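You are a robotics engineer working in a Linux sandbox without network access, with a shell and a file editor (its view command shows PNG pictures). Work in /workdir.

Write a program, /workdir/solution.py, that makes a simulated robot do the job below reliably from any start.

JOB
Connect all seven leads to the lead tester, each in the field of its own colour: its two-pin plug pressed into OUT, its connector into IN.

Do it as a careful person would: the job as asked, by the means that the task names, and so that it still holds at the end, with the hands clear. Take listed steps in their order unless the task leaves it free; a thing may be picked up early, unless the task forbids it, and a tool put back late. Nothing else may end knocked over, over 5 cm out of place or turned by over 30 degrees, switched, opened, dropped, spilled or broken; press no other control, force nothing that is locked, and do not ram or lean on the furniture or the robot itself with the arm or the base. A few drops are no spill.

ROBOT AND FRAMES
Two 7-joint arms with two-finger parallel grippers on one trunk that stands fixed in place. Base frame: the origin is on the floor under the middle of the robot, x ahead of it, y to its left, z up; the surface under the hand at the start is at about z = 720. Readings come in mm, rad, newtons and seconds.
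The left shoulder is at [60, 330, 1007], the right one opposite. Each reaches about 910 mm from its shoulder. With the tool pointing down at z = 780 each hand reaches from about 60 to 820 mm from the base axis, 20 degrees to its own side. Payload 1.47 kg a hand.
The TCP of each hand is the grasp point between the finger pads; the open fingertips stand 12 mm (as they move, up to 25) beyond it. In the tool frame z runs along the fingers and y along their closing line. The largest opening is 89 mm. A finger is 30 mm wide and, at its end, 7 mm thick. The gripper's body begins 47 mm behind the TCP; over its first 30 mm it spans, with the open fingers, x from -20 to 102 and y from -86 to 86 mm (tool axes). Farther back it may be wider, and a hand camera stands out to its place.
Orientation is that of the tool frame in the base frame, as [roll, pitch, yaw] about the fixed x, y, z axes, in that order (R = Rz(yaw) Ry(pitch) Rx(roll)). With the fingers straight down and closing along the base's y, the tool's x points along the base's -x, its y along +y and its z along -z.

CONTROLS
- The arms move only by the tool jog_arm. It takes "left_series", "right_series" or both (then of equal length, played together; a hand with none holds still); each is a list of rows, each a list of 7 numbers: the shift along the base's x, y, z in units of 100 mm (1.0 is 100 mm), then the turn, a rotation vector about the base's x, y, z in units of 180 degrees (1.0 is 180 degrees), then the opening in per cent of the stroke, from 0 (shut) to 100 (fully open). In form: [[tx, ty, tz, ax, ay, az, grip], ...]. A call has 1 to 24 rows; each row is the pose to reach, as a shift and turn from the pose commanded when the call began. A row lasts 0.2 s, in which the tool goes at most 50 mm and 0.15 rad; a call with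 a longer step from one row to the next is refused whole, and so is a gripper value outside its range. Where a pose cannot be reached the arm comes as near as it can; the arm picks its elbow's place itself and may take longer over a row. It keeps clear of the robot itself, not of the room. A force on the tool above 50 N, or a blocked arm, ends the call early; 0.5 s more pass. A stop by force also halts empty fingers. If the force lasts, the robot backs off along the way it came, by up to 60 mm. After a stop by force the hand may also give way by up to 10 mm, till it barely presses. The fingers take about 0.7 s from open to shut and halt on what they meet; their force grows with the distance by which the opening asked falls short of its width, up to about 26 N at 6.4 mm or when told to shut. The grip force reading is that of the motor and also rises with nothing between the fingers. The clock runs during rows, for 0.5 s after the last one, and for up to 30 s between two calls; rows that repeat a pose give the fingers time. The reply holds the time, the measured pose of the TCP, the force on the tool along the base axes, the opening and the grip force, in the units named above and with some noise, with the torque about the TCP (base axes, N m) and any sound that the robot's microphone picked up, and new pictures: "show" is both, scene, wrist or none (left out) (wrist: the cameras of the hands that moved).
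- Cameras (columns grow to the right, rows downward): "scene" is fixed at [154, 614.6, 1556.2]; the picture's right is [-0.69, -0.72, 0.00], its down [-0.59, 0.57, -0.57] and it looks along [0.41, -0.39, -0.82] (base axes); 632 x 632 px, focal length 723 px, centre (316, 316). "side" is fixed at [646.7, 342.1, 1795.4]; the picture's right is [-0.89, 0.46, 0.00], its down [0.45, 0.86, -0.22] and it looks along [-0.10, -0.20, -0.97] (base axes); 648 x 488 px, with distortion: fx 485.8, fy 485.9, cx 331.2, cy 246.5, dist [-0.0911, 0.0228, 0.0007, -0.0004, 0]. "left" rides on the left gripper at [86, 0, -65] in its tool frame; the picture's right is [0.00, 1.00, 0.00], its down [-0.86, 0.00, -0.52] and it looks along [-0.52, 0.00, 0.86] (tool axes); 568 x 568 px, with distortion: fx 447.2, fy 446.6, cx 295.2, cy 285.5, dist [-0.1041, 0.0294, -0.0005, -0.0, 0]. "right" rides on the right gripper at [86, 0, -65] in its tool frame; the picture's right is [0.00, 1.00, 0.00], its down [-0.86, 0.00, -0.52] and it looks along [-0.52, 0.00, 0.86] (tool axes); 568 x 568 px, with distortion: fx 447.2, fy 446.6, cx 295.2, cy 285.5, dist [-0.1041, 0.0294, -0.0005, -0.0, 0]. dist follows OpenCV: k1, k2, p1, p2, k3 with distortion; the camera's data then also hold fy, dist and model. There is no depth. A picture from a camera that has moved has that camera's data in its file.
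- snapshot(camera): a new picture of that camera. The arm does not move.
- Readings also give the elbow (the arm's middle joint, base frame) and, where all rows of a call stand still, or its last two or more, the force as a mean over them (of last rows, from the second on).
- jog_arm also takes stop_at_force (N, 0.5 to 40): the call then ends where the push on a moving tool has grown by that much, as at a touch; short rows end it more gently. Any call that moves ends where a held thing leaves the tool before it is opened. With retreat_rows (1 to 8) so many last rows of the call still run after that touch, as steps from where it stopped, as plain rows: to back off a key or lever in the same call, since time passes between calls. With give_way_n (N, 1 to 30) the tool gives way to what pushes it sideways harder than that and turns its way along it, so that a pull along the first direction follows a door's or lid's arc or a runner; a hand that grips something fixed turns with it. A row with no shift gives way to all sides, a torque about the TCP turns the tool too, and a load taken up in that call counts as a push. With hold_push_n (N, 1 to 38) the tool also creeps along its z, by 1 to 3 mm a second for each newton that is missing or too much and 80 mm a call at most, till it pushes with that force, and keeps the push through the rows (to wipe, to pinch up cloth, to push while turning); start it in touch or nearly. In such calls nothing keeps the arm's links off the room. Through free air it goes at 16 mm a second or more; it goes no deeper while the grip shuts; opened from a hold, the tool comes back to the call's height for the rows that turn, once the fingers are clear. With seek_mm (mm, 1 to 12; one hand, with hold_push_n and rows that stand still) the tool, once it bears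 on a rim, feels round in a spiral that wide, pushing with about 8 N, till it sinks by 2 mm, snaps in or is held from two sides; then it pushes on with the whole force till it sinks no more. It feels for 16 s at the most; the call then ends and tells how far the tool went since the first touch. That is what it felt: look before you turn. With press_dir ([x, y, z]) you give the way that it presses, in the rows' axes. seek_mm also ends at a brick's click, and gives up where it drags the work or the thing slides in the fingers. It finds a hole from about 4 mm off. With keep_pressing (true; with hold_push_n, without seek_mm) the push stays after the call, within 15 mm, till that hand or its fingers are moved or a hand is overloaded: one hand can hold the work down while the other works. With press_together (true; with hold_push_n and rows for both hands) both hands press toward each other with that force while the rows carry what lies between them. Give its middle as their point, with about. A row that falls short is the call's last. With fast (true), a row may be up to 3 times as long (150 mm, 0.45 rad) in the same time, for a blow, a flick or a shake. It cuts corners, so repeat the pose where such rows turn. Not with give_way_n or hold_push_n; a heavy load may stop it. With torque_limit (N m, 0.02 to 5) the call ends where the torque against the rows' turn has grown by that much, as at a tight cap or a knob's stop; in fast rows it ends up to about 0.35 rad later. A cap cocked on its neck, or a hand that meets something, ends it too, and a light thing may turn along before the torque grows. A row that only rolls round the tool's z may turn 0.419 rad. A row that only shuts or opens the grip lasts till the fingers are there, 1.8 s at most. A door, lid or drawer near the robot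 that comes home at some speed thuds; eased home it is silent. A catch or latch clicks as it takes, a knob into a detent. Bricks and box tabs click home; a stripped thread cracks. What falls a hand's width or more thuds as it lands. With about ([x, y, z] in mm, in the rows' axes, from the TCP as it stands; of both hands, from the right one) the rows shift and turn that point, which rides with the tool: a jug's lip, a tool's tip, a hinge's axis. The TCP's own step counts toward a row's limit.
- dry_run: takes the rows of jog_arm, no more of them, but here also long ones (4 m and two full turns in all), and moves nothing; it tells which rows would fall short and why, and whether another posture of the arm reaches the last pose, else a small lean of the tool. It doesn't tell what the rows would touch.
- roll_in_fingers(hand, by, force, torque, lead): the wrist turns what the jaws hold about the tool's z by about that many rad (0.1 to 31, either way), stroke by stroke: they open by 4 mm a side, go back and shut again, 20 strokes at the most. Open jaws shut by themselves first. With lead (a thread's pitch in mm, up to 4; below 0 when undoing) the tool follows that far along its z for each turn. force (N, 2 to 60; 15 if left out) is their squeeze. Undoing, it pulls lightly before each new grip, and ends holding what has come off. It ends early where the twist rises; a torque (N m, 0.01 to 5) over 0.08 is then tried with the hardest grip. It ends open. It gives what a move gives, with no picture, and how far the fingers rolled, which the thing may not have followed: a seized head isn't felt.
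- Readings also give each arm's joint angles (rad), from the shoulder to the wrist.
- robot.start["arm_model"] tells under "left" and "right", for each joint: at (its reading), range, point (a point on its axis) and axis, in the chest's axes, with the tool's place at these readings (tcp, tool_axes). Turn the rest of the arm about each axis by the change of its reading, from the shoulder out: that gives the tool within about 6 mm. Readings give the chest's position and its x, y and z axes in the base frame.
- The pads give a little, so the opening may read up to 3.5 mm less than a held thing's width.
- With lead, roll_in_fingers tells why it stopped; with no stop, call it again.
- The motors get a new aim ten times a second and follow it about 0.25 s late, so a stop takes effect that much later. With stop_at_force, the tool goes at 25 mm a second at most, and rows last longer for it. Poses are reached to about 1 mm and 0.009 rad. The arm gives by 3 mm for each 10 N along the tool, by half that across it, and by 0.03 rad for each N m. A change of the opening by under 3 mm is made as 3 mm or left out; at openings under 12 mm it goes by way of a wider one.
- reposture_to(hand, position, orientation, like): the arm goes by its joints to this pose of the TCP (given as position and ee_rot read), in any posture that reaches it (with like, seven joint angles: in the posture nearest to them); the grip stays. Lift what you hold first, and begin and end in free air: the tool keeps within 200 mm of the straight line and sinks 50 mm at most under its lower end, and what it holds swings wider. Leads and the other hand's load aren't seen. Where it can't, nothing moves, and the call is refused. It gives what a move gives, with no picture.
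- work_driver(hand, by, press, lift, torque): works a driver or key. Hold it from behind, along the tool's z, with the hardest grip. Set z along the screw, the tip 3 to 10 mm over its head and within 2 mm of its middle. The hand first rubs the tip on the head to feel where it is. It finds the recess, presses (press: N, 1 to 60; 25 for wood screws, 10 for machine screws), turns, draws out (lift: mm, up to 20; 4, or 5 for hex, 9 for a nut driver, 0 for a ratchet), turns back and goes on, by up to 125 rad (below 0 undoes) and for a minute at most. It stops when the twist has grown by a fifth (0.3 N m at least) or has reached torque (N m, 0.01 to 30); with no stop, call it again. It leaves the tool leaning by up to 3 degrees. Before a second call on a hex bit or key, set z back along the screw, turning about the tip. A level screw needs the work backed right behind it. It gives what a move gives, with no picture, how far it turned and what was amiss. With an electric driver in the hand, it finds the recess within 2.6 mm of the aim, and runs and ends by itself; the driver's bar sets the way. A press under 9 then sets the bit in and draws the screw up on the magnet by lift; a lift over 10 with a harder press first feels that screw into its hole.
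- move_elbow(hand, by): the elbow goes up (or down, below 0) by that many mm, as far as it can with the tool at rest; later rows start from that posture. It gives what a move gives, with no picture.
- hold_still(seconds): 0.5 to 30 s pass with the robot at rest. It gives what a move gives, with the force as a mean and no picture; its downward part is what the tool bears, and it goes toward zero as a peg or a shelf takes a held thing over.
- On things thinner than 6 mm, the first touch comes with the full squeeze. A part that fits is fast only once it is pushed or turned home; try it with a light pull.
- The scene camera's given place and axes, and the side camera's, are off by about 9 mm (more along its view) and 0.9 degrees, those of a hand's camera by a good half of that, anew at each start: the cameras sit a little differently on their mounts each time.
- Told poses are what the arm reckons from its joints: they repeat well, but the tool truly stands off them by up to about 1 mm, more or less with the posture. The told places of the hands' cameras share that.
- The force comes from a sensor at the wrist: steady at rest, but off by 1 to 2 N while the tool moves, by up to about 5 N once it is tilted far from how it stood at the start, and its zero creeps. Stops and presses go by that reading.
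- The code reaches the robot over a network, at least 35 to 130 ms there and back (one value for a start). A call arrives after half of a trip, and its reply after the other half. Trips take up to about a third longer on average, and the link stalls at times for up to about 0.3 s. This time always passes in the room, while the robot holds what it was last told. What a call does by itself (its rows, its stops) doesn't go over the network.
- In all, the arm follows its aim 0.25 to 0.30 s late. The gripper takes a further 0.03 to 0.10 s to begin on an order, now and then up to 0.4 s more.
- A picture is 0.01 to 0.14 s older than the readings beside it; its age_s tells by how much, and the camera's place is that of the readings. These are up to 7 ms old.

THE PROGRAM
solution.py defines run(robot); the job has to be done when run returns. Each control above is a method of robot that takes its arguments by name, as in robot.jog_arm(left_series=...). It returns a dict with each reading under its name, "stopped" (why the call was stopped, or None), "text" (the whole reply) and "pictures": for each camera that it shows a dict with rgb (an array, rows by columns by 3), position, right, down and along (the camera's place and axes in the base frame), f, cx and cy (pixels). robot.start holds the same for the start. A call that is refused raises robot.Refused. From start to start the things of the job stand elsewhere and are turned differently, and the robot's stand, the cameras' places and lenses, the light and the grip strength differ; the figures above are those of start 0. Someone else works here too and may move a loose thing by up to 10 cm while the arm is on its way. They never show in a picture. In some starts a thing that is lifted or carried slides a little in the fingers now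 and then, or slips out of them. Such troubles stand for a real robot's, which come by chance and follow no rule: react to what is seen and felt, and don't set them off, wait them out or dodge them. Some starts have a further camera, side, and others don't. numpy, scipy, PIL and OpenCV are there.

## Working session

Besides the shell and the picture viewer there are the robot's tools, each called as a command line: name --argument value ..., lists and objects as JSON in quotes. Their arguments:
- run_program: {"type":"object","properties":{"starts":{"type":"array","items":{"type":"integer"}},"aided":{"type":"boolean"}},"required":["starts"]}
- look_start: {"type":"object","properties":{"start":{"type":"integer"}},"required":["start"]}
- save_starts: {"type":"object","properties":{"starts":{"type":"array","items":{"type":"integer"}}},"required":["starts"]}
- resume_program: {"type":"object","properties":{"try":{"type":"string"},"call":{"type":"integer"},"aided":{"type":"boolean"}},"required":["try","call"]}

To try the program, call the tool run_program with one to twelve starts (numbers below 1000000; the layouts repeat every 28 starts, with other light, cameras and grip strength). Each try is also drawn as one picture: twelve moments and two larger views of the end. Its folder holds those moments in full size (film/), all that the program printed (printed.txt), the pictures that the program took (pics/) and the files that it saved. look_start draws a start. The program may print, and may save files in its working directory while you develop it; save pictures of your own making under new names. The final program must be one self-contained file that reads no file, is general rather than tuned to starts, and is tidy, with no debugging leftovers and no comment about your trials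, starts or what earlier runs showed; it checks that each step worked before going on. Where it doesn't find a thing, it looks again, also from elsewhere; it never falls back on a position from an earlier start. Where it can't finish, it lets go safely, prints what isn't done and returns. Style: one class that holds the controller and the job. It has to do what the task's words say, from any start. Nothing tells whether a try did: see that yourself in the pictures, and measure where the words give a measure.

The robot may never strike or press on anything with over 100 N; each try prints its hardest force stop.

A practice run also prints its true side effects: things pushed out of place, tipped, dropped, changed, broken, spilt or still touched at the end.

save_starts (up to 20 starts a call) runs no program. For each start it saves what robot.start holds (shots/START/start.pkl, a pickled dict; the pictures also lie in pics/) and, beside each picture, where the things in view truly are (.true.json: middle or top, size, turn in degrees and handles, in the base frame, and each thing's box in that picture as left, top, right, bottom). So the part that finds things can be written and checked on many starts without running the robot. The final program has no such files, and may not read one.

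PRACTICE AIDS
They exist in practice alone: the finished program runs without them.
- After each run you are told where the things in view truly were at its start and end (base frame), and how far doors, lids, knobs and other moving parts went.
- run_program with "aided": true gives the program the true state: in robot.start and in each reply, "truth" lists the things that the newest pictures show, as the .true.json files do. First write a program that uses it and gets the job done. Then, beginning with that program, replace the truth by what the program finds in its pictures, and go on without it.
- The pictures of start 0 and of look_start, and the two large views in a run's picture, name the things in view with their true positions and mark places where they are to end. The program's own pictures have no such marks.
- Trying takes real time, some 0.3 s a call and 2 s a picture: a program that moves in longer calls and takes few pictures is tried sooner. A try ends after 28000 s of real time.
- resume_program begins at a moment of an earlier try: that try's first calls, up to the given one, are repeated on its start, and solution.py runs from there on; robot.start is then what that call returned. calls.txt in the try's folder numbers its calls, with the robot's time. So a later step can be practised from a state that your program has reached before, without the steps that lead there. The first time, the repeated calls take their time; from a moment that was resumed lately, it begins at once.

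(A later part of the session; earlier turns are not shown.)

```bash
cd /workdir; ls; wc -l src/*.py; cat dev/mk.sh; cat dev/full.py; cat dev/ed.py
```

```text
dev
pics
runs
shots
solution.py
src
src_onehand
src_v024
src_v025
src_v027
src_v028
src_v030
start0
view
   146 src/a_geom.py
    68 src/a_hand.py
   160 src/b_tester.py
   193 src/c_arm.py
    54 src/d_parts.py
   264 src/e_see.py
    59 src/f_room.py
   100 src/g_grips.py
   907 src/h_job.py
  1951 total
cat src/[a-m]*.py dev/xdev.py $1 > solution.py
CAP=1300
class Cap(Exception): pass
_con=LeadJob.connect
def connect(s,colour):
    todo=s.free_ends(colour); _con(s,colour)
    if todo: scene(s)
LeadJob.connect=connect
_adv=LeadJob.advance
def advance(s,colour):
    if s.robot.n>CAP: raise Cap()
    return _adv(s,colour)
LeadJob.advance=advance
def run(robot):
    j=LeadJob(Spy(robot))
    try:
        for c in FIELDS: j.connect(c)
        j.attempt(j.inspect)
        for h in HANDS: j.attempt(j.park,h)
    except Cap: scene(j); log('CAP')
    except Exception: log(traceback.format_exc())
    keep(j); log('END',j.undone())
def sub(f,a,b,n=1):
    s=open(f).read(); assert s.count(a)==n,(f,a,s.count(a)); open(f,'w').write(s.replace(a,b))
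J='/workdir/src/h_job.py'; C='/workdir/src/c_arm.py'; G='/workdir/src/g_grips.py'; S='/workdir/src/e_see.py'; R='/workdir/src/f_room.py'; T='/workdir/src/b_tester.py'
def cut(f,a,b,new):
    s=open(f).read(); i=s.index(a); k=s.index(b,i); open(f,'w').write(s[:i]+new+s[k:])
```

```bash
cd /workdir; cat src/h_job.py
```

```text
# ---------------------------------------------------------------- the job
# One hand lifts a lead by an end and the other takes the end that hangs down. The plug goes in, then the connector.
# The fields are done from right to left, and each cord's slack is left on the side that is done.

class Setback(Exception):
    """A step didn't work."""


class LeadJob:
    def __init__(self, robot):
        self.robot, self.now = robot, robot.start
        self.chains = {hand: arm_chain(robot.start, hand) for hand in HANDS}
        self.openings = {hand: OPEN for hand in HANDS}
        self.mounts = {hand: np.eye(4) for hand in HANDS}
        self.whites = {}
        self.tester, self.tester_known = None, False
        self.room = walls(560)
        self.loose = {}
        self.guesses = {}
        self.recent = {}
        self.held = {}
        self.failed_picks = []
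        self.laid = []
        self.seated = set()

    # ------------------------------------------------------------ controls

    def tool(self, hand):
        return pose(self.now[hand + '_position'], Rotation.from_euler('xyz', self.now[hand + '_ee_rot']).as_matrix())

    def joints(self, hand):
        return np.array(self.now[hand + '_joint angles'])

    def gap(self, hand):
        return self.now[hand + '_finger_gap']

    def drive(self, hands, stages, step=45.0, swing=0.14, rest=0, **options):
        """Takes tools along straight lines through stages of targets; returns why they were stopped, or None."""
        path = joint_steps([self.tool(hand) for hand in hands], stages, step, swing)
        path += path[-1:] * rest
        for first in range(0, len(path), 22):
            series = {}
            for hand, goals in zip(hands, zip(*path[first:first + 22])):
                start = self.tool(hand)
                series[hand + '_series'] = np.array([[*(goal - start)[:3, 3] / 100, *turn_vector(goal @ inverse(start)) / np.pi,
                                                      100 * self.openings[hand] / OPEN] for goal in goals]).tolist()
            self.now = self.robot.jog_arm(**series, **options)
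            if self.now['stopped']:
                return self.now['stopped']
        return None

    def move(self, hand, *targets, opening=None, **options):
        if opening is not None:
            self.openings[hand] = opening
        return self.drive([hand], [[target] for target in targets or [self.tool(hand)]], **options)

    def go(self, hand, *targets, **options):
        stopped = self.move(hand, *targets, **options)
        if stopped:
            raise Setback(stopped)

    def reposture(self, hand, goal, joints):
        try:
            self.now = self.robot.reposture_to(hand=hand, position=goal[:3, 3].tolist(), like=joints.tolist(),
                                               orientation=Rotation.from_matrix(goal[:3, :3]).as_euler('xyz').tolist())
        except self.robot.Refused:
            return False
        return not self.now['stopped']

    def picture(self, hand):
        return self.robot.snapshot(camera=hand)['pictures'][hand]

    def look(self, hand):
        view = make_view(self.picture(hand), hand, self.tool(hand), self.gap(hand), self.mounts[hand])
        return classify(view, self.tester, self.whites[hand]) if self.whites else view

    # ------------------------------------------------------------ getting about

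    def parked(self, hand):
        return arm_at(self.chains[hand], PARKED)[0]

    def solids(self, hand, without=None, joints=None):
        """Blocks round all that this hand may not touch. Unless its joints are given, an empty other arm is parked."""
        blocks = list(self.room)
        if hand:
            mate = other(hand)
            if joints is None:
                joints = self.joints(mate) if mate in self.held else PARKED
            blocks += arm_blocks(self.chains[mate], joints, 28 if mate in self.held else OPEN)
        if self.tester is not None:
            blocks.append(block(self.tester, TESTER_NEAR - 3, TESTER_FAR + 3, -TESTER_END - 3, TESTER_END + 3, -TESTER_HEIGHT, 0))
        blocks += [part_block(end[1], part) for end, part in self.loose.items() if end != without]
        return blocks + [part_block(end[1], upright(self.tester, *end, SEATED[end[1]])) for end in self.seated if end != without]

    def surroundings(self, hand):
        blocks = self.solids(hand, joints=self.joints(other(hand)))
        return eased(blocks, arm_balls(self.chains[hand], self.joints(hand), self.gap(hand)))

    def cords(self):
        """Blocks round the room that cords may take up."""
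        blocks = [block(np.eye(4), 180, 1500, -1500, 1500, 0, TABLE + 70)]
        for colour in {colour for colour, _ in self.seated}:
            blocks.append(block(self.tester @ pose(socket_place(colour, 'plug')), -110, 70, -90, 70, 0, 150))
        for hand in self.held:
            blocks.append(block(self.tool(hand), -80, -10, -60, 60, 0, 350))
        return blocks

    def ways(self, hand, goal, legs):
        """Ways of the empty hand to a pose from which the legs can be run.

        Each is (targets, posture): the posture, if any, is taken by the joints at the second target."""
        chain, gap, solids = self.chains[hand], self.openings[hand], self.solids(hand)
        near, wide = packed(solids), packed(solids + self.cords())
        up, over = raised(chain, self.tool(hand), gap), raised(chain, goal, gap)
        for way in ([([goal], gap, wide)], [([up], gap, near), ([over], gap, wide), ([goal], gap, near)]):
            joints = rehearse(chain, self.joints(hand), way)
            if joints is not None and abs(joints[2]) < 0.7 and rehearse(chain, joints, legs) is not None:
                yield [targets[0] for targets, _, _ in way], None
        for swivel in SWIVELS:
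            posture = posture_near(chain, swivel, over)
            if posture is not None and rehearse(chain, posture, [([over, goal], gap, near)] + legs) is not None:
                yield [up, over, goal], posture

    def visit(self, hand, goal, legs=()):
        """Brings the empty hand to a pose from which the legs can be run; False where there is no way."""
        for targets, posture in self.ways(hand, goal, list(legs)):
            self.park(other(hand))
            if posture is not None:
                self.rise(hand)
                if not self.reposture(hand, targets[1], posture):
                    self.park(hand)
                    if not self.reposture(hand, targets[1], posture):
                        continue
            self.go(hand, *(targets if posture is None else [goal]))
            return True
        return False

    def glide(self, hand, postures):
        """Takes an arm by its joints through postures that lie close together."""
        for posture in postures:
            if not self.reposture(hand, arm_at(self.chains[hand], posture)[0], posture):
                raise Setback('the arm cannot change its posture')

    def run_any(self, hand, routes, step=45.0, swing=0.14, beyond=(), **options):
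        """Runs the first of some routes that the arm can follow without touching anything; False if there is none.

        The arm must be able to go on through the poses beyond. If need be, it takes another posture on the first leg."""
        chain, gap, solids, routes = self.chains[hand], self.gap(hand), self.surroundings(hand), list(routes)
        for seed, route in itertools.product([None] + SWIVELS + LEANING, routes):
            found = passage(chain, self.joints(hand), seed, [(steps(route[0], [*route, *beyond], step, swing), gap, solids)])
            if found:
                self.glide(hand, found[0])
                self.go(hand, *route, step=step, swing=swing, **options)
                return True
        return False

    def run_together(self, stages):
        """Moves both hands through stages, each a target for each hand, if the arms can."""
        stages = [[stage[hand] for hand in HANDS] for stage in stages]
        if not rehearse_together([self.chains[hand] for hand in HANDS], [self.joints(hand) for hand in HANDS],
                                 stages, self.solids(None)):
            return False
        stopped = self.drive(HANDS, stages, *GENTLE, stop_at_force=12)
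        if stopped:
            raise Setback(stopped)
        return True

    def rise(self, hand):
        up = raised(self.chains[hand], self.tool(hand), self.openings[hand])
        if distance(up, self.tool(hand))[0] > 8:
            self.go(hand, up)

    def straighten(self, hand):
        """Raises the elbow over the line from the shoulder to the wrist; the tool keeps its pose."""
        legs = [([self.tool(hand)], self.gap(hand), self.surroundings(hand))]
        found = passage(self.chains[hand], self.joints(hand), SWIVELS[0], legs)
        if found and len(found[0]) > 1:
            self.glide(hand, found[0])

    def is_out(self, hand):
        return distance(self.parked(hand), self.tool(hand))[0] > 15

    def park(self, hand):
        if self.is_out(hand) and hand not in self.held:
            self.rise(hand)
            if not self.reposture(hand, self.parked(hand), PARKED):
                self.go(hand, self.parked(hand))

    def handy(self, place):
        """The hand to look at a place with: the one that is out already, if it is not too far."""
        return min(HANDS, key=lambda hand: np.linalg.norm(place - self.chains[hand]['points'][0]) - 150 * self.is_out(hand))

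    def view_of(self, hand, place, direction, reach):
        """A view of a place along a direction, or None where the hand can't take one."""
        heading = yaw_of(self.tool(hand))
        for change in np.radians((0, 35, -35, 70, -70, 110, -110, 180)):
            goal = looking_at(place, unit(np.array(direction, float)), reach, heading + change)
            if any(posture is None for _, posture in itertools.islice(self.ways(hand, goal, []), 1)):
                self.visit(hand, goal)
                return self.look(hand)
        goal = looking_at(place, unit(np.array(direction, float)), reach, np.pi + SIDE[hand] * 0.7)
        return self.look(hand) if self.visit(hand, goal) else None

    # ------------------------------------------------------------ taking stock

    def survey(self):
        views = []
        for hand in HANDS:
            for x, y, lean in ((380, 300, 0), (520, 290, -0.17), (520, 60, -0.17), (370, 60, 0)):
                place = (x, SIDE[hand] * y + (40 if y < 100 else 0), 1060)
                if self.visit(hand, pose(place, facing(np.pi + SIDE[hand] * 0.44, lean))):
                    views.append(self.look(hand))
        return views

    def take_stock(self):
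        views = self.survey()
        self.tester, match = find_tester(views)
        if match < 0.3:
            raise Setback('the tester is not in sight')
        close = []
        for hand in HANDS[::-1]:
            place = apply(self.tester, (-28, SIDE[hand] * 70, 0))
            for heading, lean, reach in ((10, 0, 260), (10, -35, 200), (60, 25, 200), (100, 50, 190)):
                axes = facing(np.pi + SIDE[hand] * np.radians(heading), np.radians(lean))
                if self.visit(hand, pose(place - axes @ (CAMERA + reach * np.array([-0.34, 0, 0.94])), axes)):
                    close.append(self.look(hand))
        for reach in (14.0, 5.0):
            tracks = [(view, track_tester(view, self.tester, reach)) for view in views + close]
            self.tester, self.mounts = calibrate([(view, *track[1:]) for view, track in tracks if track], self.tester)
            for view in views + close:
                mounted(view, self.mounts[view['hand']])
        self.whites = {hand: np.median([white for view in views + close if view['hand'] == hand
                                        for white in panel_white(view, self.tester)], axis=0) for hand in HANDS}
        views = [classify(view, self.tester, self.whites[view['hand']]) for view in views]
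        for colour in FIELDS:
            self.find_lead(views, colour)
        left, things = map_table(views, self.tester, self.loose.values())
        self.room = walls(left) + things
        self.tester_known = True

    def find_lead(self, views, colour):
        """Notes where the ends of a lead lie flat on the table."""
        plane = grid(240, 980, -520, 680, 4).reshape(-1, 3) + Z * (TABLE + 8)
        known = []
        for end in self.free_ends(colour):
            sights = [sight(view, colour, known) for view in views]
            fits = [fit_part(sights, end[1], place, 'lying') for place in lumps(sights, plane, 4)]
            best = max(fits, key=lambda fit: fit['likeness'], default=None)
            self.loose.pop(end, None)
            if best and best['likeness'] > 0.3:
                self.loose[end], self.guesses[colour] = best['pose'], best['pose'][:3, 3]
                known.append((end[1], best['pose']))

    # ------------------------------------------------------------ finding a lead

    def free_ends(self, colour):
        return [(colour, kind) for kind in PIECES if (colour, kind) not in self.seated]

    def held_part(self, hand):
        return self.tool(hand) @ inverse(self.held[hand]['grip'])

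    def sights(self, views, colour, known=(), hanging=False):
        """What views show of a lead's plastic, less the ends that are known, seated or held."""
        alike = [colour, *(() if hanging else KIN[colour])]
        known = [*known, *((end[1], upright(self.tester, *end, SEATED[end[1]])) for end in self.seated if end[0] in alike),
                 *((hold['end'][1], self.held_part(hand)) for hand, hold in self.held.items())]
        absent = [name for name in FIELDS if hanging or not self.free_ends(name)]
        return [sight(view, colour, known, absent, hanging) for view in views if view]

    def look_closely(self, colour, place):
        """Looks from two sides for a lead's ends at a place, and notes those that are there; they are no fixed things."""
        hand = self.handy(place)
        views = [self.view_of(hand, place, self.tester[:3, :3] @ (0.25, side * 0.45, -1), 280)
                 for side in (SIDE[hand], -SIDE[hand])]
        known, ends = [], self.free_ends(colour)
        while ends:
            fits = best_fits(self.sights(views, colour, known), [kind for _, kind in ends], box_points(90, 90, -40, 40, 4) + place, 3)
            if not fits or fits[0]['likeness'] < 0.35:
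                break
            end = colour, fits[0]['kind']
            self.loose[end], self.recent[end] = fits[0]['pose'], views
            self.room = [solid for solid in self.room if distance(solid[0], self.loose[end])[0] > 45]
            known.append((end[1], fits[0]['pose']))
            ends.remove(end)

    def locate(self, colour):
        """Looks for a lead's free ends: where it was last, then all over the table."""
        guess, axes = np.append(self.guesses.get(colour, apply(self.tester, -180 * X))[:2], TABLE), self.tester[:3, :3]
        hand, ends = self.handy(guess), self.free_ends(colour)
< truncated lines 292-638 >
..., hold['width'], packed(self.solids(None)))]
        for seed in [None] + SWIVELS + LEANING if -1.2 < SIDE[hand] * bearing(way[0]) < 0.3 else ():
            found = passage(chain, self.joints(hand), seed, legs)
            if found and any(passage(chain, found[1], seed, back) for seed in (None, SWIVELS[0])):
                return found[0]
        return None

    def present(self, hand, end, part):
        """Moves the holding hand so that this hand can take the hanging end; returns where that will hang."""
        holder, choices = other(hand), []
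        for (rank, (hold, face)), height, aside in itertools.product(enumerate(self.approaches(hand, end, part)), (130, 180), (0.2, 0.5, 0.85)):
            for angle in both_ways(bearing(face @ hold['grip']), -SIDE[hand] * aside):
                choices.append((abs(angle) + 0.4 * rank + height / 100 + 3 * aside, angle, height, hold, face))
        clear = packed(self.solids(None))
        choices.sort(key=lambda choice: choice[0])
        for errors, (_, angle, height, hold, face) in itertools.product(((-0.2, 0.2), (0,)), choices):
            place = self.hanging_place(holder, height)
            if abs(angle) > 5 or (abs(angle) < 0.25 and np.linalg.norm(place - part[:3, 3]) < 25):
                continue
            route = orbit(self.tool(holder), part[:3, 3], angle, place - part[:3, 3])
            joints = rehearse(self.chains[holder], self.joints(holder), [(route, 28, clear)])
            joints = joints if joints is None else posture_near(self.chains[holder], SWIVELS[0], route[-1])
            faces = [pose(place, turn(Z * (angle + error)) @ face[:3, :3]) for error in errors]
            if (joints is not None and abs(joints[6]) < 2.75
                    and all(self.catching(hand, hold, face, joints) is not None for face in faces)):
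                if not self.run_any(holder, [route], step=12, swing=0.1):
                    self.park(hand)
                    self.go(holder, *route, step=12, swing=0.1)
                return place
        raise Setback('its hanging end cannot be got at')

    def close_in(self, hold, part, sights):
        """Looks once more at a hanging end from close by, and grips it. Where it sits askew, the hand turns round it."""
        hand, (colour, kind) = hold['hand'], hold['end']
        self.go(hand, part @ hold['grip'] @ pose(-130 * Z))
        part = polished(sights + self.sights([self.look(hand)], colour, hanging=True), kind, part)
        self.go(hand, part @ hold['grip'] @ pose(-60 * Z), opening=hold['width'] + 30)
        self.go(hand, part @ hold['grip'], step=20)
        for skew in (16, -16):
            if not 1.5 < self.shut(hold) < 8:
                break
            self.go(hand, opening=hold['width'] + 14)
            self.run_any(hand, [[rolled(part, skew) @ hold['grip']]], swing=0.06, rest=5)
        self.grip(hold)

    def catch(self, hand):
        """Takes the end that hangs from the other hand."""
        holder = other(hand)
        end, place = mate_of(self.held[holder]['end']), self.hanging_place(holder)
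        if distance(self.tool(holder), self.offering(self.held[holder]))[0] > 30:
            self.park(hand)
            if not self.run_any(holder, self.offering_routes(self.held[holder], self.tool(holder)), step=30):
                raise Setback('the hand cannot lift it')
        for _ in range(4):
            self.straighten(holder)
            part, sights = self.see_hanging(hand, end, place)
            for hold, face in self.approaches(hand, end, part):
                postures = self.catching(hand, hold, face)
                if postures is not None:
                    self.glide(hand, postures)
                    return self.close_in(hold, face, sights)
            place = self.present(hand, end, part)
        raise Setback('its hanging end cannot be got at')

    # ------------------------------------------------------------ seating the ends

    def holder(self, kind):
        return next(hand for hand, hold in self.held.items() if hold['end'][1] == kind)

    def over_socket(self, hand, x, y, z):
        """The tool pose that holds an end upright, its tip at a place (tester's axes) from its socket."""
        hold = self.held[hand]
        return shifted(upright(self.tester, *hold['end'], TIP[hold['end'][1]]) @ hold['grip'], self.tester[:3, :3] @ (x, y, z))

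    def tip_height(self, hand):
        return (self.tool(hand) - self.over_socket(hand, 0, 0, 0))[2, 3]

    def come_abreast(self):
        """Brings both hands side by side in front of the tester, their cameras toward the robot.

        The upper hand turns first, while the cord runs down from it and cannot wind round its fingers."""
        lower, upper = sorted(HANDS, key=lambda hand: self.tool(hand)[2, 3])
        top, bottom = self.tool(upper), self.tool(lower)
        if (top - bottom)[2, 3] > 150:
            places = [bottom[:3, 3] + (x, SIDE[upper] * y, z) for x, y, z in ((45, 150, 210), (90, 150, 200), (45, 190, 180))]
            turns = both_ways(yaw_of(top), INWARD[upper])
            routes = [[tool] + orbit(tool, place, angle, 0 * Z) for place in places
                      for tool in [pose(place, top[:3, :3])] for angle in turns]
            if self.run_any(upper, routes, 25) and not self.run_any(lower, [[self.abreast(lower, bottom)]], 25):
                self.go(lower, self.abreast(lower, bottom), step=8, swing=0.05, stop_at_force=12)
        for hand in HANDS:
            self.straighten(hand)
        if not self.run_together([{hand: pose(self.in_front(SIDE[hand] * 110, 210), facing(INWARD[hand])) for hand in HANDS}]):
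            raise Setback('the hands are in each other\'s way')

    def gather(self):
        """Brings the plug before its field, and the connector to where it waits; at each new try that is closer by."""
        hand, waiting = self.holder('plug'), self.holder('connector')
        end, span = self.held[hand]['end'], self.held[hand].get('span', 1.0)
        self.held[hand]['span'] = 0.78 * span
        self.come_abreast()
        front, low, over, near, home = (self.over_socket(hand, *place) for place in
                                        ((-70, 0, 60), (-70, 0, 7), (0, 0, 45), (0, 0, 7), (0, 0, -15)))
        above = in_reach(self.chains[hand], pose(front[:3, 3] + (-10, 0, 60), facing(INWARD[hand])))
        for (x, y), (change, lean) in itertools.product(WAITING_PLACES[end[0] != FIELDS[0]:], ((0, 0), (0.6, 0), (0, -0.35))):
            wait = pose(apply(self.tester, socket_place(*end) + span * np.array([x, SIDE[waiting] * y, 160])),
                        facing(INWARD[waiting] + SIDE[waiting] * change, lean))
            if (self.run_together([{hand: above, waiting: wait}])
                    and self.run_any(hand, [[front, low, near], [over, near]], *GENTLE, beyond=[home], stop_at_force=12)):
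                return
        raise Setback('the hands cannot bring it to its field')

    def carry(self, hand, *places, **options):
        """Takes the tip of a held end through places by its socket; a hand with the other end goes along."""
        shifts = [(self.over_socket(hand, *place) - self.tool(hand))[:3, 3] for place in places]
        self.drive(list(self.held), [[shifted(self.tool(one), by) for one in self.held] for by in shifts], 15, **options)

    def line_up(self, hand):
        """Looks at the tester from over a socket; if it has been moved, the held end goes after it."""
        before, self.tester = self.tester, followed([self.look(hand)], self.tester)
        if not is_near(before, self.tester, 6, 0.04):
            self.move(hand, shifted(self.tool(hand), 55 * Z), step=15)
            self.carry(hand, (0, 0, 60), stop_at_force=10)
            self.go(hand, self.over_socket(hand, 0, 0, 60), self.over_socket(hand, 0, 0, 7), step=15, stop_at_force=10)

    def plough(self, hand, furrow):
        """Feels on the panel how far the held end stands out, then pushes cords off the socket along places (x, y)."""
        hold = self.held[hand]
        own = socket_place(*hold['end'])[1]
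        room = min(y - own - 36 for y in [own + 108, TESTER_END + 24, *(socket_place(*end)[1] for end in self.seated)] if y > own)
        self.carry(hand, (0, 0, 45), (-16, room, 45), (-16, room, 8), stop_at_force=10)
        self.move(hand, self.over_socket(hand, -16, room, -12), step=2, stop_at_force=2)
        hold['grip'] = pose(-X * min(self.tip_height(hand), 4)) @ hold['grip']
        for x, y in ((-16, room), *furrow):
            self.carry(hand, (x, min(y, room), 2), stop_at_force=6)

    def shift_grip(self, hand):
        """Takes a half seated end anew, squarely over its socket and so high that the fingers stay off the panel."""
        hold, height = self.held[hand], self.tip_height(hand)
        seated = upright(self.tester, *hold['end'], SEATED[hold['end'][1]]) @ hold['grip']
        rise = np.clip(self.tester[2, 3] + 6 - lowest(hand_at(seated, hold['width'])), 0, 10)
        self.go(hand, opening=hold['width'] + 8)
        self.go(hand, self.over_socket(hand, 3, 0, height + rise), step=4)
        self.grip(dict(hold, grip=inverse(upright(self.tester, *hold['end'], TIP[hold['end'][1]] + height)) @ self.tool(hand)))

    def has_snapped(self):
        return 'heard: snap' in self.now['text']

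    def press_in(self, hand):
        """Seats the held end that stands over its socket, and lets go of it."""
        for force, reach, furrow, regrip in TRIES:
            self.line_up(hand)
            if furrow:
                self.plough(hand, furrow)
            self.go(hand, self.over_socket(hand, 0, 0, reach + 1), step=20)
            self.move(hand, rest=1, hold_push_n=force, press_dir=[0, 0, -1], seek_mm=reach)
            if not self.has_snapped() and regrip and self.tip_height(hand) < -9:
                self.shift_grip(hand)
                self.move(hand, shifted(self.tool(hand), -32 * Z), step=1.5, stop_at_force=35)
            if self.has_snapped():
                self.seated.add(self.held[hand]['end'])
                return self.withdraw(hand)
            self.go(hand, shifted(self.tool(hand), 24 * Z), step=8)
        self.go(hand, self.over_socket(hand, -40, 0, 70))
        self.held[hand]['seating'] = False
        raise Setback('it does not go in')

    def seat_plug(self):
        hand = self.holder('plug')
        self.gather()
        self.press_in(hand)
        self.park(hand)

    def seat_connector(self):
        hand = self.holder('connector')
        side = 50 * np.clip(apply(inverse(self.over_socket(hand, 0, 0, 0)), self.tool(hand)[:3, 3])[1] / 50, -1, 1)
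        ways = [((-20, side, 65), (-30, 0, 7), (0, 0, 7)), ((0, side / 2, 65), (0, 0, 7)), ((0, 0, 65), (0, 0, 7))]
        if self.run_any(hand, [[self.over_socket(hand, *place) for place in way] for way in ways], *GENTLE,
                        beyond=[self.over_socket(hand, 0, 0, -12)]):
            self.press_in(hand)
        else:
            self.held[hand]['seating'] = False

    # ------------------------------------------------------------ the whole job

    def take_up(self, colour):
        plan = self.plan(colour)
        if not plan or not (self.may_keep(plan) or all(end in self.loose for end in self.free_ends(colour))):
            self.locate(colour)
            plan = self.plan(colour)
        ends = self.free_ends(colour)
        if plan:
            self.take(plan)
        elif len(ends) == 1:
            self.pull_out(mate_of(ends[0]))
        else:
            raise Setback('the hands cannot get at it' if any(end in self.loose for end in ends) else 'it is not in sight')

    def advance(self, colour):
        """Does the next step for a lead."""
        self.note_slips()
        unfit = [hand for hand, hold in self.held.items() if not hold['seating']]
        if not self.held:
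            self.take_up(colour)
        elif len(self.free_ends(colour)) == 1:
            self.put_down(*unfit) if unfit else self.seat_connector()
        elif len(self.held) == 1:
            (hand, hold), = self.held.items()
            self.catch(other(hand)) if self.may_keep(hold) else self.put_down(hand)
        else:
            unfit = [hand for hand in unfit if self.air_holds(hand, self.held[hand]['end'])[0]['seating']]
            self.put_down(unfit[0]) if unfit else self.seat_plug()

    def note_slips(self):
        """Forgets what has slipped from the fingers, and draws the empty hands back."""
        for hand in HANDS:
            if hand in self.held and self.gap(hand) < max(self.held[hand]['width'] - 5, 0.7):
                self.guesses[self.held.pop(hand)['end'][0]] = self.tool(hand)[:3, 3]
            if hand not in self.held and self.openings[hand] < OPEN:
                self.withdraw(hand)

    def let_go(self):
        """Puts down what the hands hold."""
        self.note_slips()
        for hand in sorted(self.held, key=lambda hand: self.tool(hand)[2, 3]):
            if not self.attempt(self.put_down, hand) and hand in self.held:
                self.set_down(hand)

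    def attempt(self, step, *arguments):
        """Runs a step; False, with the reason printed, where it meets a setback."""
        try:
            step(*arguments)
        except (Setback, self.robot.Refused) as setback:
            print(*arguments, 'setback:', setback)
            return False
        return True

    def connect(self, colour):
        """Works at a lead till it is connected. After two setbacks in a row it starts afresh, after six it gives up."""
        outcomes = []
        while self.free_ends(colour) and outcomes.count(False) < 6 and len(outcomes) < 30:
            outcomes.append(self.attempt(self.advance, colour) if self.tester_known else self.attempt(self.take_stock))
            if outcomes[-2:] == [False, False]:
                self.attempt(self.let_go)
        any(self.attempt(self.let_go) for _ in range(3))

    def inspect(self):
        """Looks over the tester; ends whose socket shows empty no longer count as seated."""
        for hand in HANDS:
            for x in (0.35, 0.0):
                view = self.view_of(hand, apply(self.tester, (-28, SIDE[hand] * 70, 0)), self.tester[:3, :3] @ (x, 0, -1), 340)
                for index in see_openings(view, self.tester, 2.5)[0] if view else ():
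                    self.seated.discard((FIELDS[index // 3], 'connector' if index % 3 == 2 else 'plug'))

    def undone(self):
        return [end for colour in FIELDS for end in self.free_ends(colour)]

    def run(self):
        for _ in range(3):
            for colour in FIELDS:
                self.connect(colour)
            if self.tester_known and self.attempt(self.inspect) and not self.undone():
                break
        for hand in HANDS:
            self.attempt(self.park, hand)
        print('Not done: ' + ', '.join(map(' '.join, self.undone())) if self.undone() else 'All seven leads are connected.')


def run(robot):
    LeadJob(robot).run()
```

```bash
cd /workdir; cp -r src src_v032b; sed -n 288,640p src/h_job.py
```

```text
    def locate(self, colour):
        """Looks for a lead's free ends: where it was last, then all over the table."""
        guess, axes = np.append(self.guesses.get(colour, apply(self.tester, -180 * X))[:2], TABLE), self.tester[:3, :3]
        hand, ends = self.handy(guess), self.free_ends(colour)
        self.loose = {end: part for end, part in self.loose.items() if end not in ends}
        for everywhere in (False, True):
            if everywhere:
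                views, room = self.survey(), box_points(370, 600, 8, 120, 7) + (610, 80, TABLE)
            else:
                views = [self.view_of(hand, guess + axes @ (0, side * 70, 0), axes @ (0.2, -side * 0.1, -1), 400)
                         for side in (-SIDE[hand], SIDE[hand])]
                room = box_points(260, 320, 8, 90, 6) + guess
            visited = []
            for fit in best_fits(self.sights(views, colour), [kind for _, kind in ends], room, 4):
                place = fit['pose'][:3, 3]
                if not all(end in self.loose for end in ends) and all(np.linalg.norm(place - seen) > 60 for seen in visited):
                    self.look_closely(colour, place)
                    visited.append(place)
            if any(end in self.loose for end in ends):
                return

    # ------------------------------------------------------------ planning how to take an end up

    def can_seat(self, hand, end, grip):
        return stretch(self.chains[hand], upright(self.tester, *end, SEATED[end[1]]) @ grip) < 638

    def air_holds(self, hand, end):
        """The holds from which a hand can seat an end that it takes where that stands or hangs; the best first."""
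        kind = end[1]
        grips = [slanted_grip(np.radians(slant), FINGER_FRONT[kind], -LYING[kind] - 6, WIDTH[kind]) for slant in AIR_SLANTS[kind]]
        return [{'hand': hand, 'end': end, 'grip': grip, 'width': WIDTH[kind], 'seating': self.can_seat(hand, end, grip)}
                for grip in [grip for grip in grips if self.can_seat(hand, end, grip)] or grips]

    def role_cost(self, hand, end):
        """How ill it suits that this hand has this end, and the other hand the other end."""
        plug_hand = hand if end[1] == 'plug' else other(hand)
        return (40 * (not self.air_holds(plug_hand, (end[0], 'plug'))[0]['seating'])
                + 20 * (not self.air_holds(other(plug_hand), (end[0], 'connector'))[0]['seating'])
                + 14 * (plug_hand == 'right' and end[0] != FIELDS[-1]))

    def laying_cost(self, end):
        """How ill it suits to lay a lead out by this end and take it anew; the more often, the worse."""
        return self.role_cost(self.best_hand(end), end) + 9 + 4 * sum(colour == end[0] for colour, _ in self.laid)

    def keeping_cost(self, hold):
        return self.role_cost(hold['hand'], hold['end']) + 20 * (not hold['seating'])

    def may_keep(self, hold):
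        """Is it better to go on from this hold than to lay the lead out?"""
        return mate_of(hold['end']) in self.seated or self.keeping_cost(hold) <= min(self.laying_cost(hold['end']), 54)

    def best_hand(self, end):
        return min(HANDS, key=lambda hand: self.role_cost(hand, end))

    def picks(self, end, manner):
        """Ways to take a loose end: for 'seating' it, or just for lifting it by its 'body' or its 'cord'."""
        kind, part, solids, found = end[1], self.loose[end], packed(self.solids(None, end)), []
        grips, rolls, skews, bite = {'seating': (SEATING_GRIPS[kind], (0,), (0,), 12), 'cord': (LIFTING_GRIPS, (0,), (0,), 11),
                                     'body': (LIFTING_GRIPS, (0, 8, -8, 15, -15), (0, 15, -15), 4)}[manner]
        for (rank, (slant, round_part, spin)), roll, skew, face in itertools.product(enumerate(grips), rolls, skews, (0, 180)):
            width, half = (2 * LYING[kind], WIDTH[kind] / 2) if round_part else (WIDTH[kind], LYING[kind])
            width, front = (CORD_WIDTH, -31) if manner == 'cord' else (width, FINGER_FRONT[kind] + max(20 - abs(slant), 0) / 4)
            askew = rolled(spun(rolled(part, face + round_part), skew), roll)
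            for depth in np.arange(-half - 3, half - bite - width / 2 * np.sin(np.radians(abs(roll))), 1.0):
                grip = spun(slanted_grip(np.radians(slant), front, depth, width), spin)
                pick, grip = askew @ grip, rolled(np.eye(4), round_part) @ grip
                hands = [hand for hand in HANDS if stretch(self.chains[hand], pick) < 642
                         and (manner != 'seating' or self.can_seat(hand, end, grip))]
                if pick[2, 2] > -0.45 or not hands:
                    break
                if room_for_fingers(pick, width, solids) > 0.9:
                    cost = 0.4 * rank + abs(roll) / 6 + abs(skew) / 6 + (depth + half) / 2 + 5 * (manner == 'cord')
                    cost += 8 * sum(is_near(pick, failed, 15, 0.5) for failed in self.failed_picks)
                    found += [{'hand': hand, 'end': end, 'pick': pick, 'width': width, 'grip': grip, 'seating': manner == 'seating',
                               'cost': cost + stretch(self.chains[hand], pick) / 300} for hand in hands]
                    break
        return sorted(found, key=lambda plan: plan['cost'])

    def in_front(self, y, height):
        """The place at some y and height in the free strip between the robot and the tester."""
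        along = apply(inverse(self.tester), (450, y, 0))[1]
        return np.array([np.clip(apply(self.tester, (-185, along, 0))[0], 340, 430), y, TABLE + height])

    def hanging_place(self, holder, height=130):
        return self.in_front(SIDE[holder] * 60, height)

    def abreast(self, hand, caught):
        """Where a hand goes first with an end that it has caught at a pose."""
        return pose(caught[:3, 3] + (0, SIDE[hand] * 70, 70), facing(INWARD[hand]))

    def hanging_routes(self, hand, start, last):
        """Routes that lift a lead by one end till it hangs free, and bring it round the seated leads to a last pose."""
        x, y, _ = apply(inverse(self.tester), start[:3, 3])
        places, taken = [start[:3, 3]], [socket_place(*end)[1] for end in self.seated]
        if taken and x > -150:
            beside = min(min(y, min(taken) - 150), max(y, max(taken) + 110), key=lambda beside: abs(beside - y))
            places = apply(self.tester, [(x, beside, 0), (-170, beside, 0)])
        places = [in_reach(self.chains[hand], pose(np.append(place[:2], HANGING), DOWN))[:3, 3] for place in [*places, last[:3, 3]]]
        return [[shifted(start, 50 * Z)] + turning_route(places, yaw_of(start), change) + [last]
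                for change in both_ways(yaw_of(start), yaw_of(last))]

    def offering(self, hold):
        """The tool pose at which the other end of a held lead hangs at the hanging place."""
        hand = hold['hand']
        return pose(self.hanging_place(hand) + (55, 0, 310), facing(INWARD[hand] * is_backward(hold['grip'])))

    def offering_routes(self, hold, start):
        return self.hanging_routes(hold['hand'], start, self.offering(hold))

    def free_rows(self, rows, offsets):
        """Some values of y in front of the tester, sorted by how free the table is at offsets from them."""
        taken = [apply(part, -back * X) for part in self.loose.values() for back in (0, 60, 120, 170)] + [1000 * X]
        return sorted(rows, key=lambda y: -min(90, *(
            np.linalg.norm(taken - self.in_front(y + offset, 0), axis=1).min() for offset in offsets)))

    def laying_poses(self, hold, rows, side):
        """Tool poses that hold an end just over the table in front of the tester, its tip turned from one side."""
        grip = hold['grip']
        for level, y, away in itertools.product((1, 0), rows, (1.57, 2.2, 3.0)):
            backward = is_backward(grip)
            axes = facing(yaw_of(self.tester) - side * away + np.pi * backward, level * np.arcsin(grip[0, 2]) * (1 - 2 * backward))
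            yield pose(self.in_front(y, overhang(axes, hold) + 22), axes)

    def laying_routes(self, hold, start):
        """Routes that bring a held end just over the table, turned so that it is easily taken again."""
        hand, end = hold['hand'], hold['end']
        side, rows = SIDE[self.best_hand(end)], [SIDE[hand] * 110, 0]
        if mate_of(end) in self.seated:
            side = SIDE[min(HANDS, key=lambda hand: (not self.air_holds(hand, end)[0]['seating'], hand == 'left'))]
            rows = apply(self.tester, socket_place(*end) - 130 * X)[1] + np.array([0, -50, 50])
        else:
            rows = self.free_rows((20, 80, -40, 140, -100), side * np.array([-30, 60, 150, 240]))[:3]
            for down in self.laying_poses(hold, rows, side):
                last = in_reach(self.chains[hand], pose(self.in_front(down[1, 3] + side * 230, 420), facing(yaw_of(down))))
                half = shifted(between(last, down, 0.6), 70 * Z)
                yield from (route + [half, down] for route in self.hanging_routes(hand, start, last))
        for down in self.laying_poses(hold, rows, side):
            yield [shifted(start, Z * max(TABLE + 130 - start[2, 3], 0)), shifted(down, 90 * Z), down]

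    def completed(self, plan, routes):
        """The plan with one of the routes to follow the pick, if the arm can run it."""
        hand, width, over = plan['hand'], plan['width'], way_in(plan['pick'], 70)
        solids = packed(self.solids(hand, plan['end']))
        approach = ([plan['pick']], width + 14, solids)
        for route in routes if any(self.ways(hand, over, [approach])) else ():
            legs = [approach, (route, width, solids)]
            if any(self.ways(hand, over, legs)):
                return dict(plan, route=route, legs=legs)
        return None

    def snags(self, plan):
        """Is the arm too short to bring the lead round the seated ones, in whose loops it may catch?"""
        places = even_points(np.array([tool[:3, 3] for tool in self.offering_routes(plan, plan['pick'])[0]]), 20)
        x, y, _ = apply(inverse(self.tester), places).T
        return any(((np.abs(x) < 50) & (np.abs(y - socket_place(*end)[1]) < 70)).any() for end in self.seated)

    def plan_lifting(self, colour):
        """A plan that offers a lead to the other hand, or else lays it out where that can be done; or None.

        A cord keeps a kink by the end that it has hung from, so that end is the one to take again."""
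        def cost(plan):
            kink = mate_of(plan['end']) in self.laid and plan['end'] not in self.laid
            return plan['cost'] + min(self.keeping_cost(plan), self.laying_cost(plan['end'])) + 12 * kink + 16 * self.snags(plan)

        plans = [plan for end in self.free_ends(colour) if end in self.loose
                 for manner in ('seating', 'body', 'cord') for plan in self.picks(end, manner)[:40]]
        for plan in sorted(plans, key=cost):
            routes = self.offering_routes if self.may_keep(plan) else self.laying_routes
            whole = self.completed(plan, itertools.islice(routes(plan, plan['pick']), 12))
            if whole:
                return whole
        return None

    def plan_seating(self, end):
        """A plan that takes a loose connector to its socket, where its plug is seated; or None."""
        for plan in self.picks(end, 'seating') if end in self.loose and end[1] == 'connector' else ():
            over = upright(self.tester, *end, TIP[end[1]] + 110) @ plan['grip']
            routes = [[shifted(plan['pick'], 70 * Z), shifted(over, self.tester[:3, :3] @ (-60, y, 0))] for y in (-150, -70, 0)]
            whole = plan['cost'] < 12 and self.completed(plan, routes)
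            if whole:
                return whole
        return None

    def plan(self, colour):
        ends = self.free_ends(colour)
        return self.plan_lifting(colour) if len(ends) == 2 else self.plan_seating(ends[0])

    # ------------------------------------------------------------ taking up and putting down

    def aim(self, plan):
        """Looks at an end once more from over it; returns the pose for gripping it."""
        hand, end = plan['hand'], plan['end']
        self.visit(hand, way_in(plan['pick'], 70), plan['legs'])
        before = self.loose.pop(end)
        self.guesses[end[0]] = before[:3, 3]
        earlier, view = self.recent.pop(end, []), self.look(hand)
        sights = self.sights([view] + earlier, end[0])
        fit = fit_anyhow(sights, end[1], before[:3, 3]) if earlier else fit_part(sights, end[1], before[:3, 3], 'lying')
        part = min(fit['pose'], rolled(fit['pose'], 180), key=lambda part: distance(part, before)[1])
        least = 0.1 if is_near(part, before, 4, 0.12) else 0.35
        if min(fit['likeness'], likeness(sights_of(sights[:1], part[:3, 3]), end[1], part) + 0.15) < least:
            self.loose.pop(mate_of(end), None)
            raise Setback('it is not where it was')
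        pick = part @ inverse(before) @ plan['pick']
        pick = shifted(pick, Z * max(TABLE + 1 - lowest(hand_at(pick, plan['width'])), 0))
        if not is_near(part, before, 8, 0.35) or room_for_fingers(pick, plan['width'], packed(self.solids(None))) < -0.5:
            self.loose.pop(mate_of(end), None)
            self.look_closely(end[0], part[:3, 3])
            raise Setback('it does not lie as it seemed to')
        return pick

    def shut(self, hold):
        """Shuts the fingers; returns by how much they stay wider than the end that they should hold."""
        self.go(hold['hand'], opening=0)
        return self.gap(hold['hand']) - hold['width']

    def grip(self, hold):
        error = self.shut(hold)
        if not -2 < error < 8:
            raise Setback('the fingers have not got it')
        self.held[hold['hand']] = dict(hold, seating=hold['seating'] and error < 1.5)

    def take(self, plan):
        """Takes a loose end and carries it along the plan's route."""
        hand, pick = plan['hand'], self.aim(plan)
        self.loose.pop(mate_of(plan['end']), None)
        self.failed_picks.append(pick)
        self.go(hand, way_in(pick, 25), opening=plan['width'] + 14, step=15)
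        self.go(hand, pick, stop_at_force=8)
        self.grip(plan)
        self.failed_picks.pop()
        if self.may_keep(plan):
            self.go(hand, *plan['route'], step=30)
        else:
            self.lay_out(hand, plan['route'])

    def lay_out(self, hand, route):
        """Lays a lead down along a route, once it has stopped swinging and so cannot land beyond the table's edge."""
        self.go(hand, *route[:-2], step=30)
        self.now = self.robot.hold_still(seconds=15)
        self.go(hand, *route[-2:], step=22)
        self.set_down(hand)

    def pull_out(self, end):
        """Takes a seated end out again, to start its lead afresh."""
        for hand in sorted(HANDS, key=lambda hand: self.role_cost(hand, end)):
            hold = self.air_holds(hand, end)[0]
            home, solids = upright(self.tester, *end, SEATED[end[1]]) @ hold['grip'], packed(self.room)
            for route in self.offering_routes(hold, home):
                if self.visit(hand, home @ pose(-110 * Z), [([home] + route, hold['width'] + 14, solids)]):
                    self.loose.pop(mate_of(end), None)
                    self.go(hand, home @ pose(-70 * Z), opening=hold['width'] + 12, step=15)
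                    self.go(hand, home, stop_at_force=12)
                    self.grip(hold)
                    self.seated.discard(end)
                    self.go(hand, route[0], step=5)
                    return self.go(hand, *route[1:], step=30)
        raise Setback('the hands cannot get at it')

    def withdraw(self, hand):
        """Opens the fingers a little, draws them off what they held, and lifts the hand clear."""
        self.held.pop(hand, None)
        self.move(hand, opening=min(self.gap(hand) + 9, OPEN))
        self.move(hand, self.tool(hand) @ pose(-55 * Z), step=20)
        tool = self.tool(hand)
        aside = (-40, SIDE[hand] * 70 * (other(hand) in self.held), max(TABLE + 260 - tool[2, 3], 0))
        self.run_any(hand, [[pose(tool[:3, 3] + aside, facing(heading))] for heading in (yaw_of(tool), INWARD[hand])])
        self.move(hand, opening=OPEN)

    def set_down(self, hand):
        """Lowers a held end till it touches and lets go of it. Where that frees the lead, looks how it lies."""
        self.move(hand, shifted(self.tool(hand), -30 * Z), step=10, stop_at_force=3)
        end, place = self.held[hand]['end'], self.held_part(hand)[:3, 3]
        self.guesses[end[0]] = place
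        self.withdraw(hand)
        if not self.held:
            self.laid.append(end)
            self.look_closely(end[0], place)

    def put_down(self, hand):
        """Lays a held end on the table in front of the tester. A hand with the other end goes down beside it."""
        hold, mate, side = self.held[hand], other(hand), SIDE[hand]
        if mate in self.held:
            self.come_abreast()
            axes = facing(INWARD[hand])
            height = overhang(axes, hold) + 12
            if not any(self.run_together([{hand: pose(self.in_front(y, height) - 20 * X, axes),
                                           mate: pose(self.in_front(y - side * 190, 190), facing(INWARD[mate]))}])
                       for y in self.free_rows(side * np.array([110, 60, 160, 10]), (-40, 0, 40))):
                raise Setback('the hands cannot lay it down')
        else:
            self.park(mate)
            self.run_any(hand, self.laying_routes(hold, self.tool(hand)), step=30, stop_at_force=15)
        self.set_down(hand)

    # ------------------------------------------------------------ taking an end that hangs

    def wait_till_still(self, hand):
        """Waits until nothing swings in the picture of a hand's camera."""
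        for _ in range(12):
            pictures = [self.picture(hand)['rgb']]
            for seconds in (0.5, 0.7):
                self.now = self.robot.hold_still(seconds=seconds)
                pictures.append(self.picture(hand)['rgb'])
                if differ(pictures[0], pictures[-1]):
                    break
            else:
                return
            self.now = self.robot.hold_still(seconds=6)

    def views_of_hanging(self, hand, place):
        """Views of what hangs at a place, once it is still: two by this hand, and one by the hand that it hangs from."""
        views = []
        for directions in HANGING_VIEWS:
            if any(self.visit(hand, looking_at(place, unit(np.array([x, -SIDE[hand] * y, -1])), 310, np.pi + SIDE[hand] * 0.4))
                   for x, y in directions):
                if not views:
                    self.wait_till_still(other(hand))
                views.append(self.look(hand))
        return views and views + [self.look(other(hand))]

    def see_hanging(self, hand, end, place):
        """The pose of the end that hangs from the other hand near a place, and the sights that show it."""
        holder = other(hand)
        for shift in (0 * X, (-30, -SIDE[holder] * 50, -10), (0, SIDE[holder] * 100, 0)):
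            self.run_any(holder, [[shifted(self.tool(holder), shift)]] if any(shift) else [], step=12)
            views = self.views_of_hanging(hand, place)
            if views:
                self.tester, sights = followed(views, self.tester), self.sights(views, end[0], hanging=True)
                for fit in best_fits(sights, [end[1]], box_points(110, 130, -90, 100, 5) + place, 2, 'hanging'):
                    if fit['likeness'] > 0.3 and fit['pose'][2, 3] > TABLE + 35:
                        return polished(sights, end[1], fit['pose']), sights
        raise Setback('its hanging end is not in sight')

    def approaches(self, hand, end, part):
        """Holds of a hanging end that keep the hand off its cord, each with the end's pose for the face to take it by."""
        found = []
        for (rank, hold), face in itertools.product(enumerate(self.air_holds(hand, end)), (part, rolled(part, 180))):
            tool = face @ hold['grip']
            dip = np.arcsin(-tool[2, 2])
            if 0 < dip < min(1.15, 2.23 - np.arcsin(hold['grip'][0, 2])) and tool[2, 0] < 0.2:
                found.append((rank + 10 * max(0.6 - dip, 0), hold, face))
        return [choice[1:] for choice in sorted(found, key=lambda choice: choice[0])]

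    def catching(self, hand, hold, face, foreseen=None):
        """The postures by which a hand gets before a hanging end, if it can take it so and carry it off; else None."""
        chain, solids = self.chains[hand], self.solids(hand, joints=foreseen)
        wide, near = (solids + [block(pose(apply(face, -45 * X)), -half, half, -half, half, 0, 260)] for half in (30, 4))
        way = [face @ hold['grip'] @ pose(-back * Z) for back in (130, 60, 0)]
        legs = [(way[:1], OPEN, eased(wide, arm_balls(chain, self.joints(hand), OPEN))), (way, hold['width'] + 30, packed(near))]
        back = [([self.abreast(hand, way[-1])], hold['width'], packed(self.solids(None)))]
        for seed in [None] + SWIVELS + LEANING if -1.2 < SIDE[hand] * bearing(way[0]) < 0.3 else ():
            found = passage(chain, self.joints(hand), seed, legs)
```

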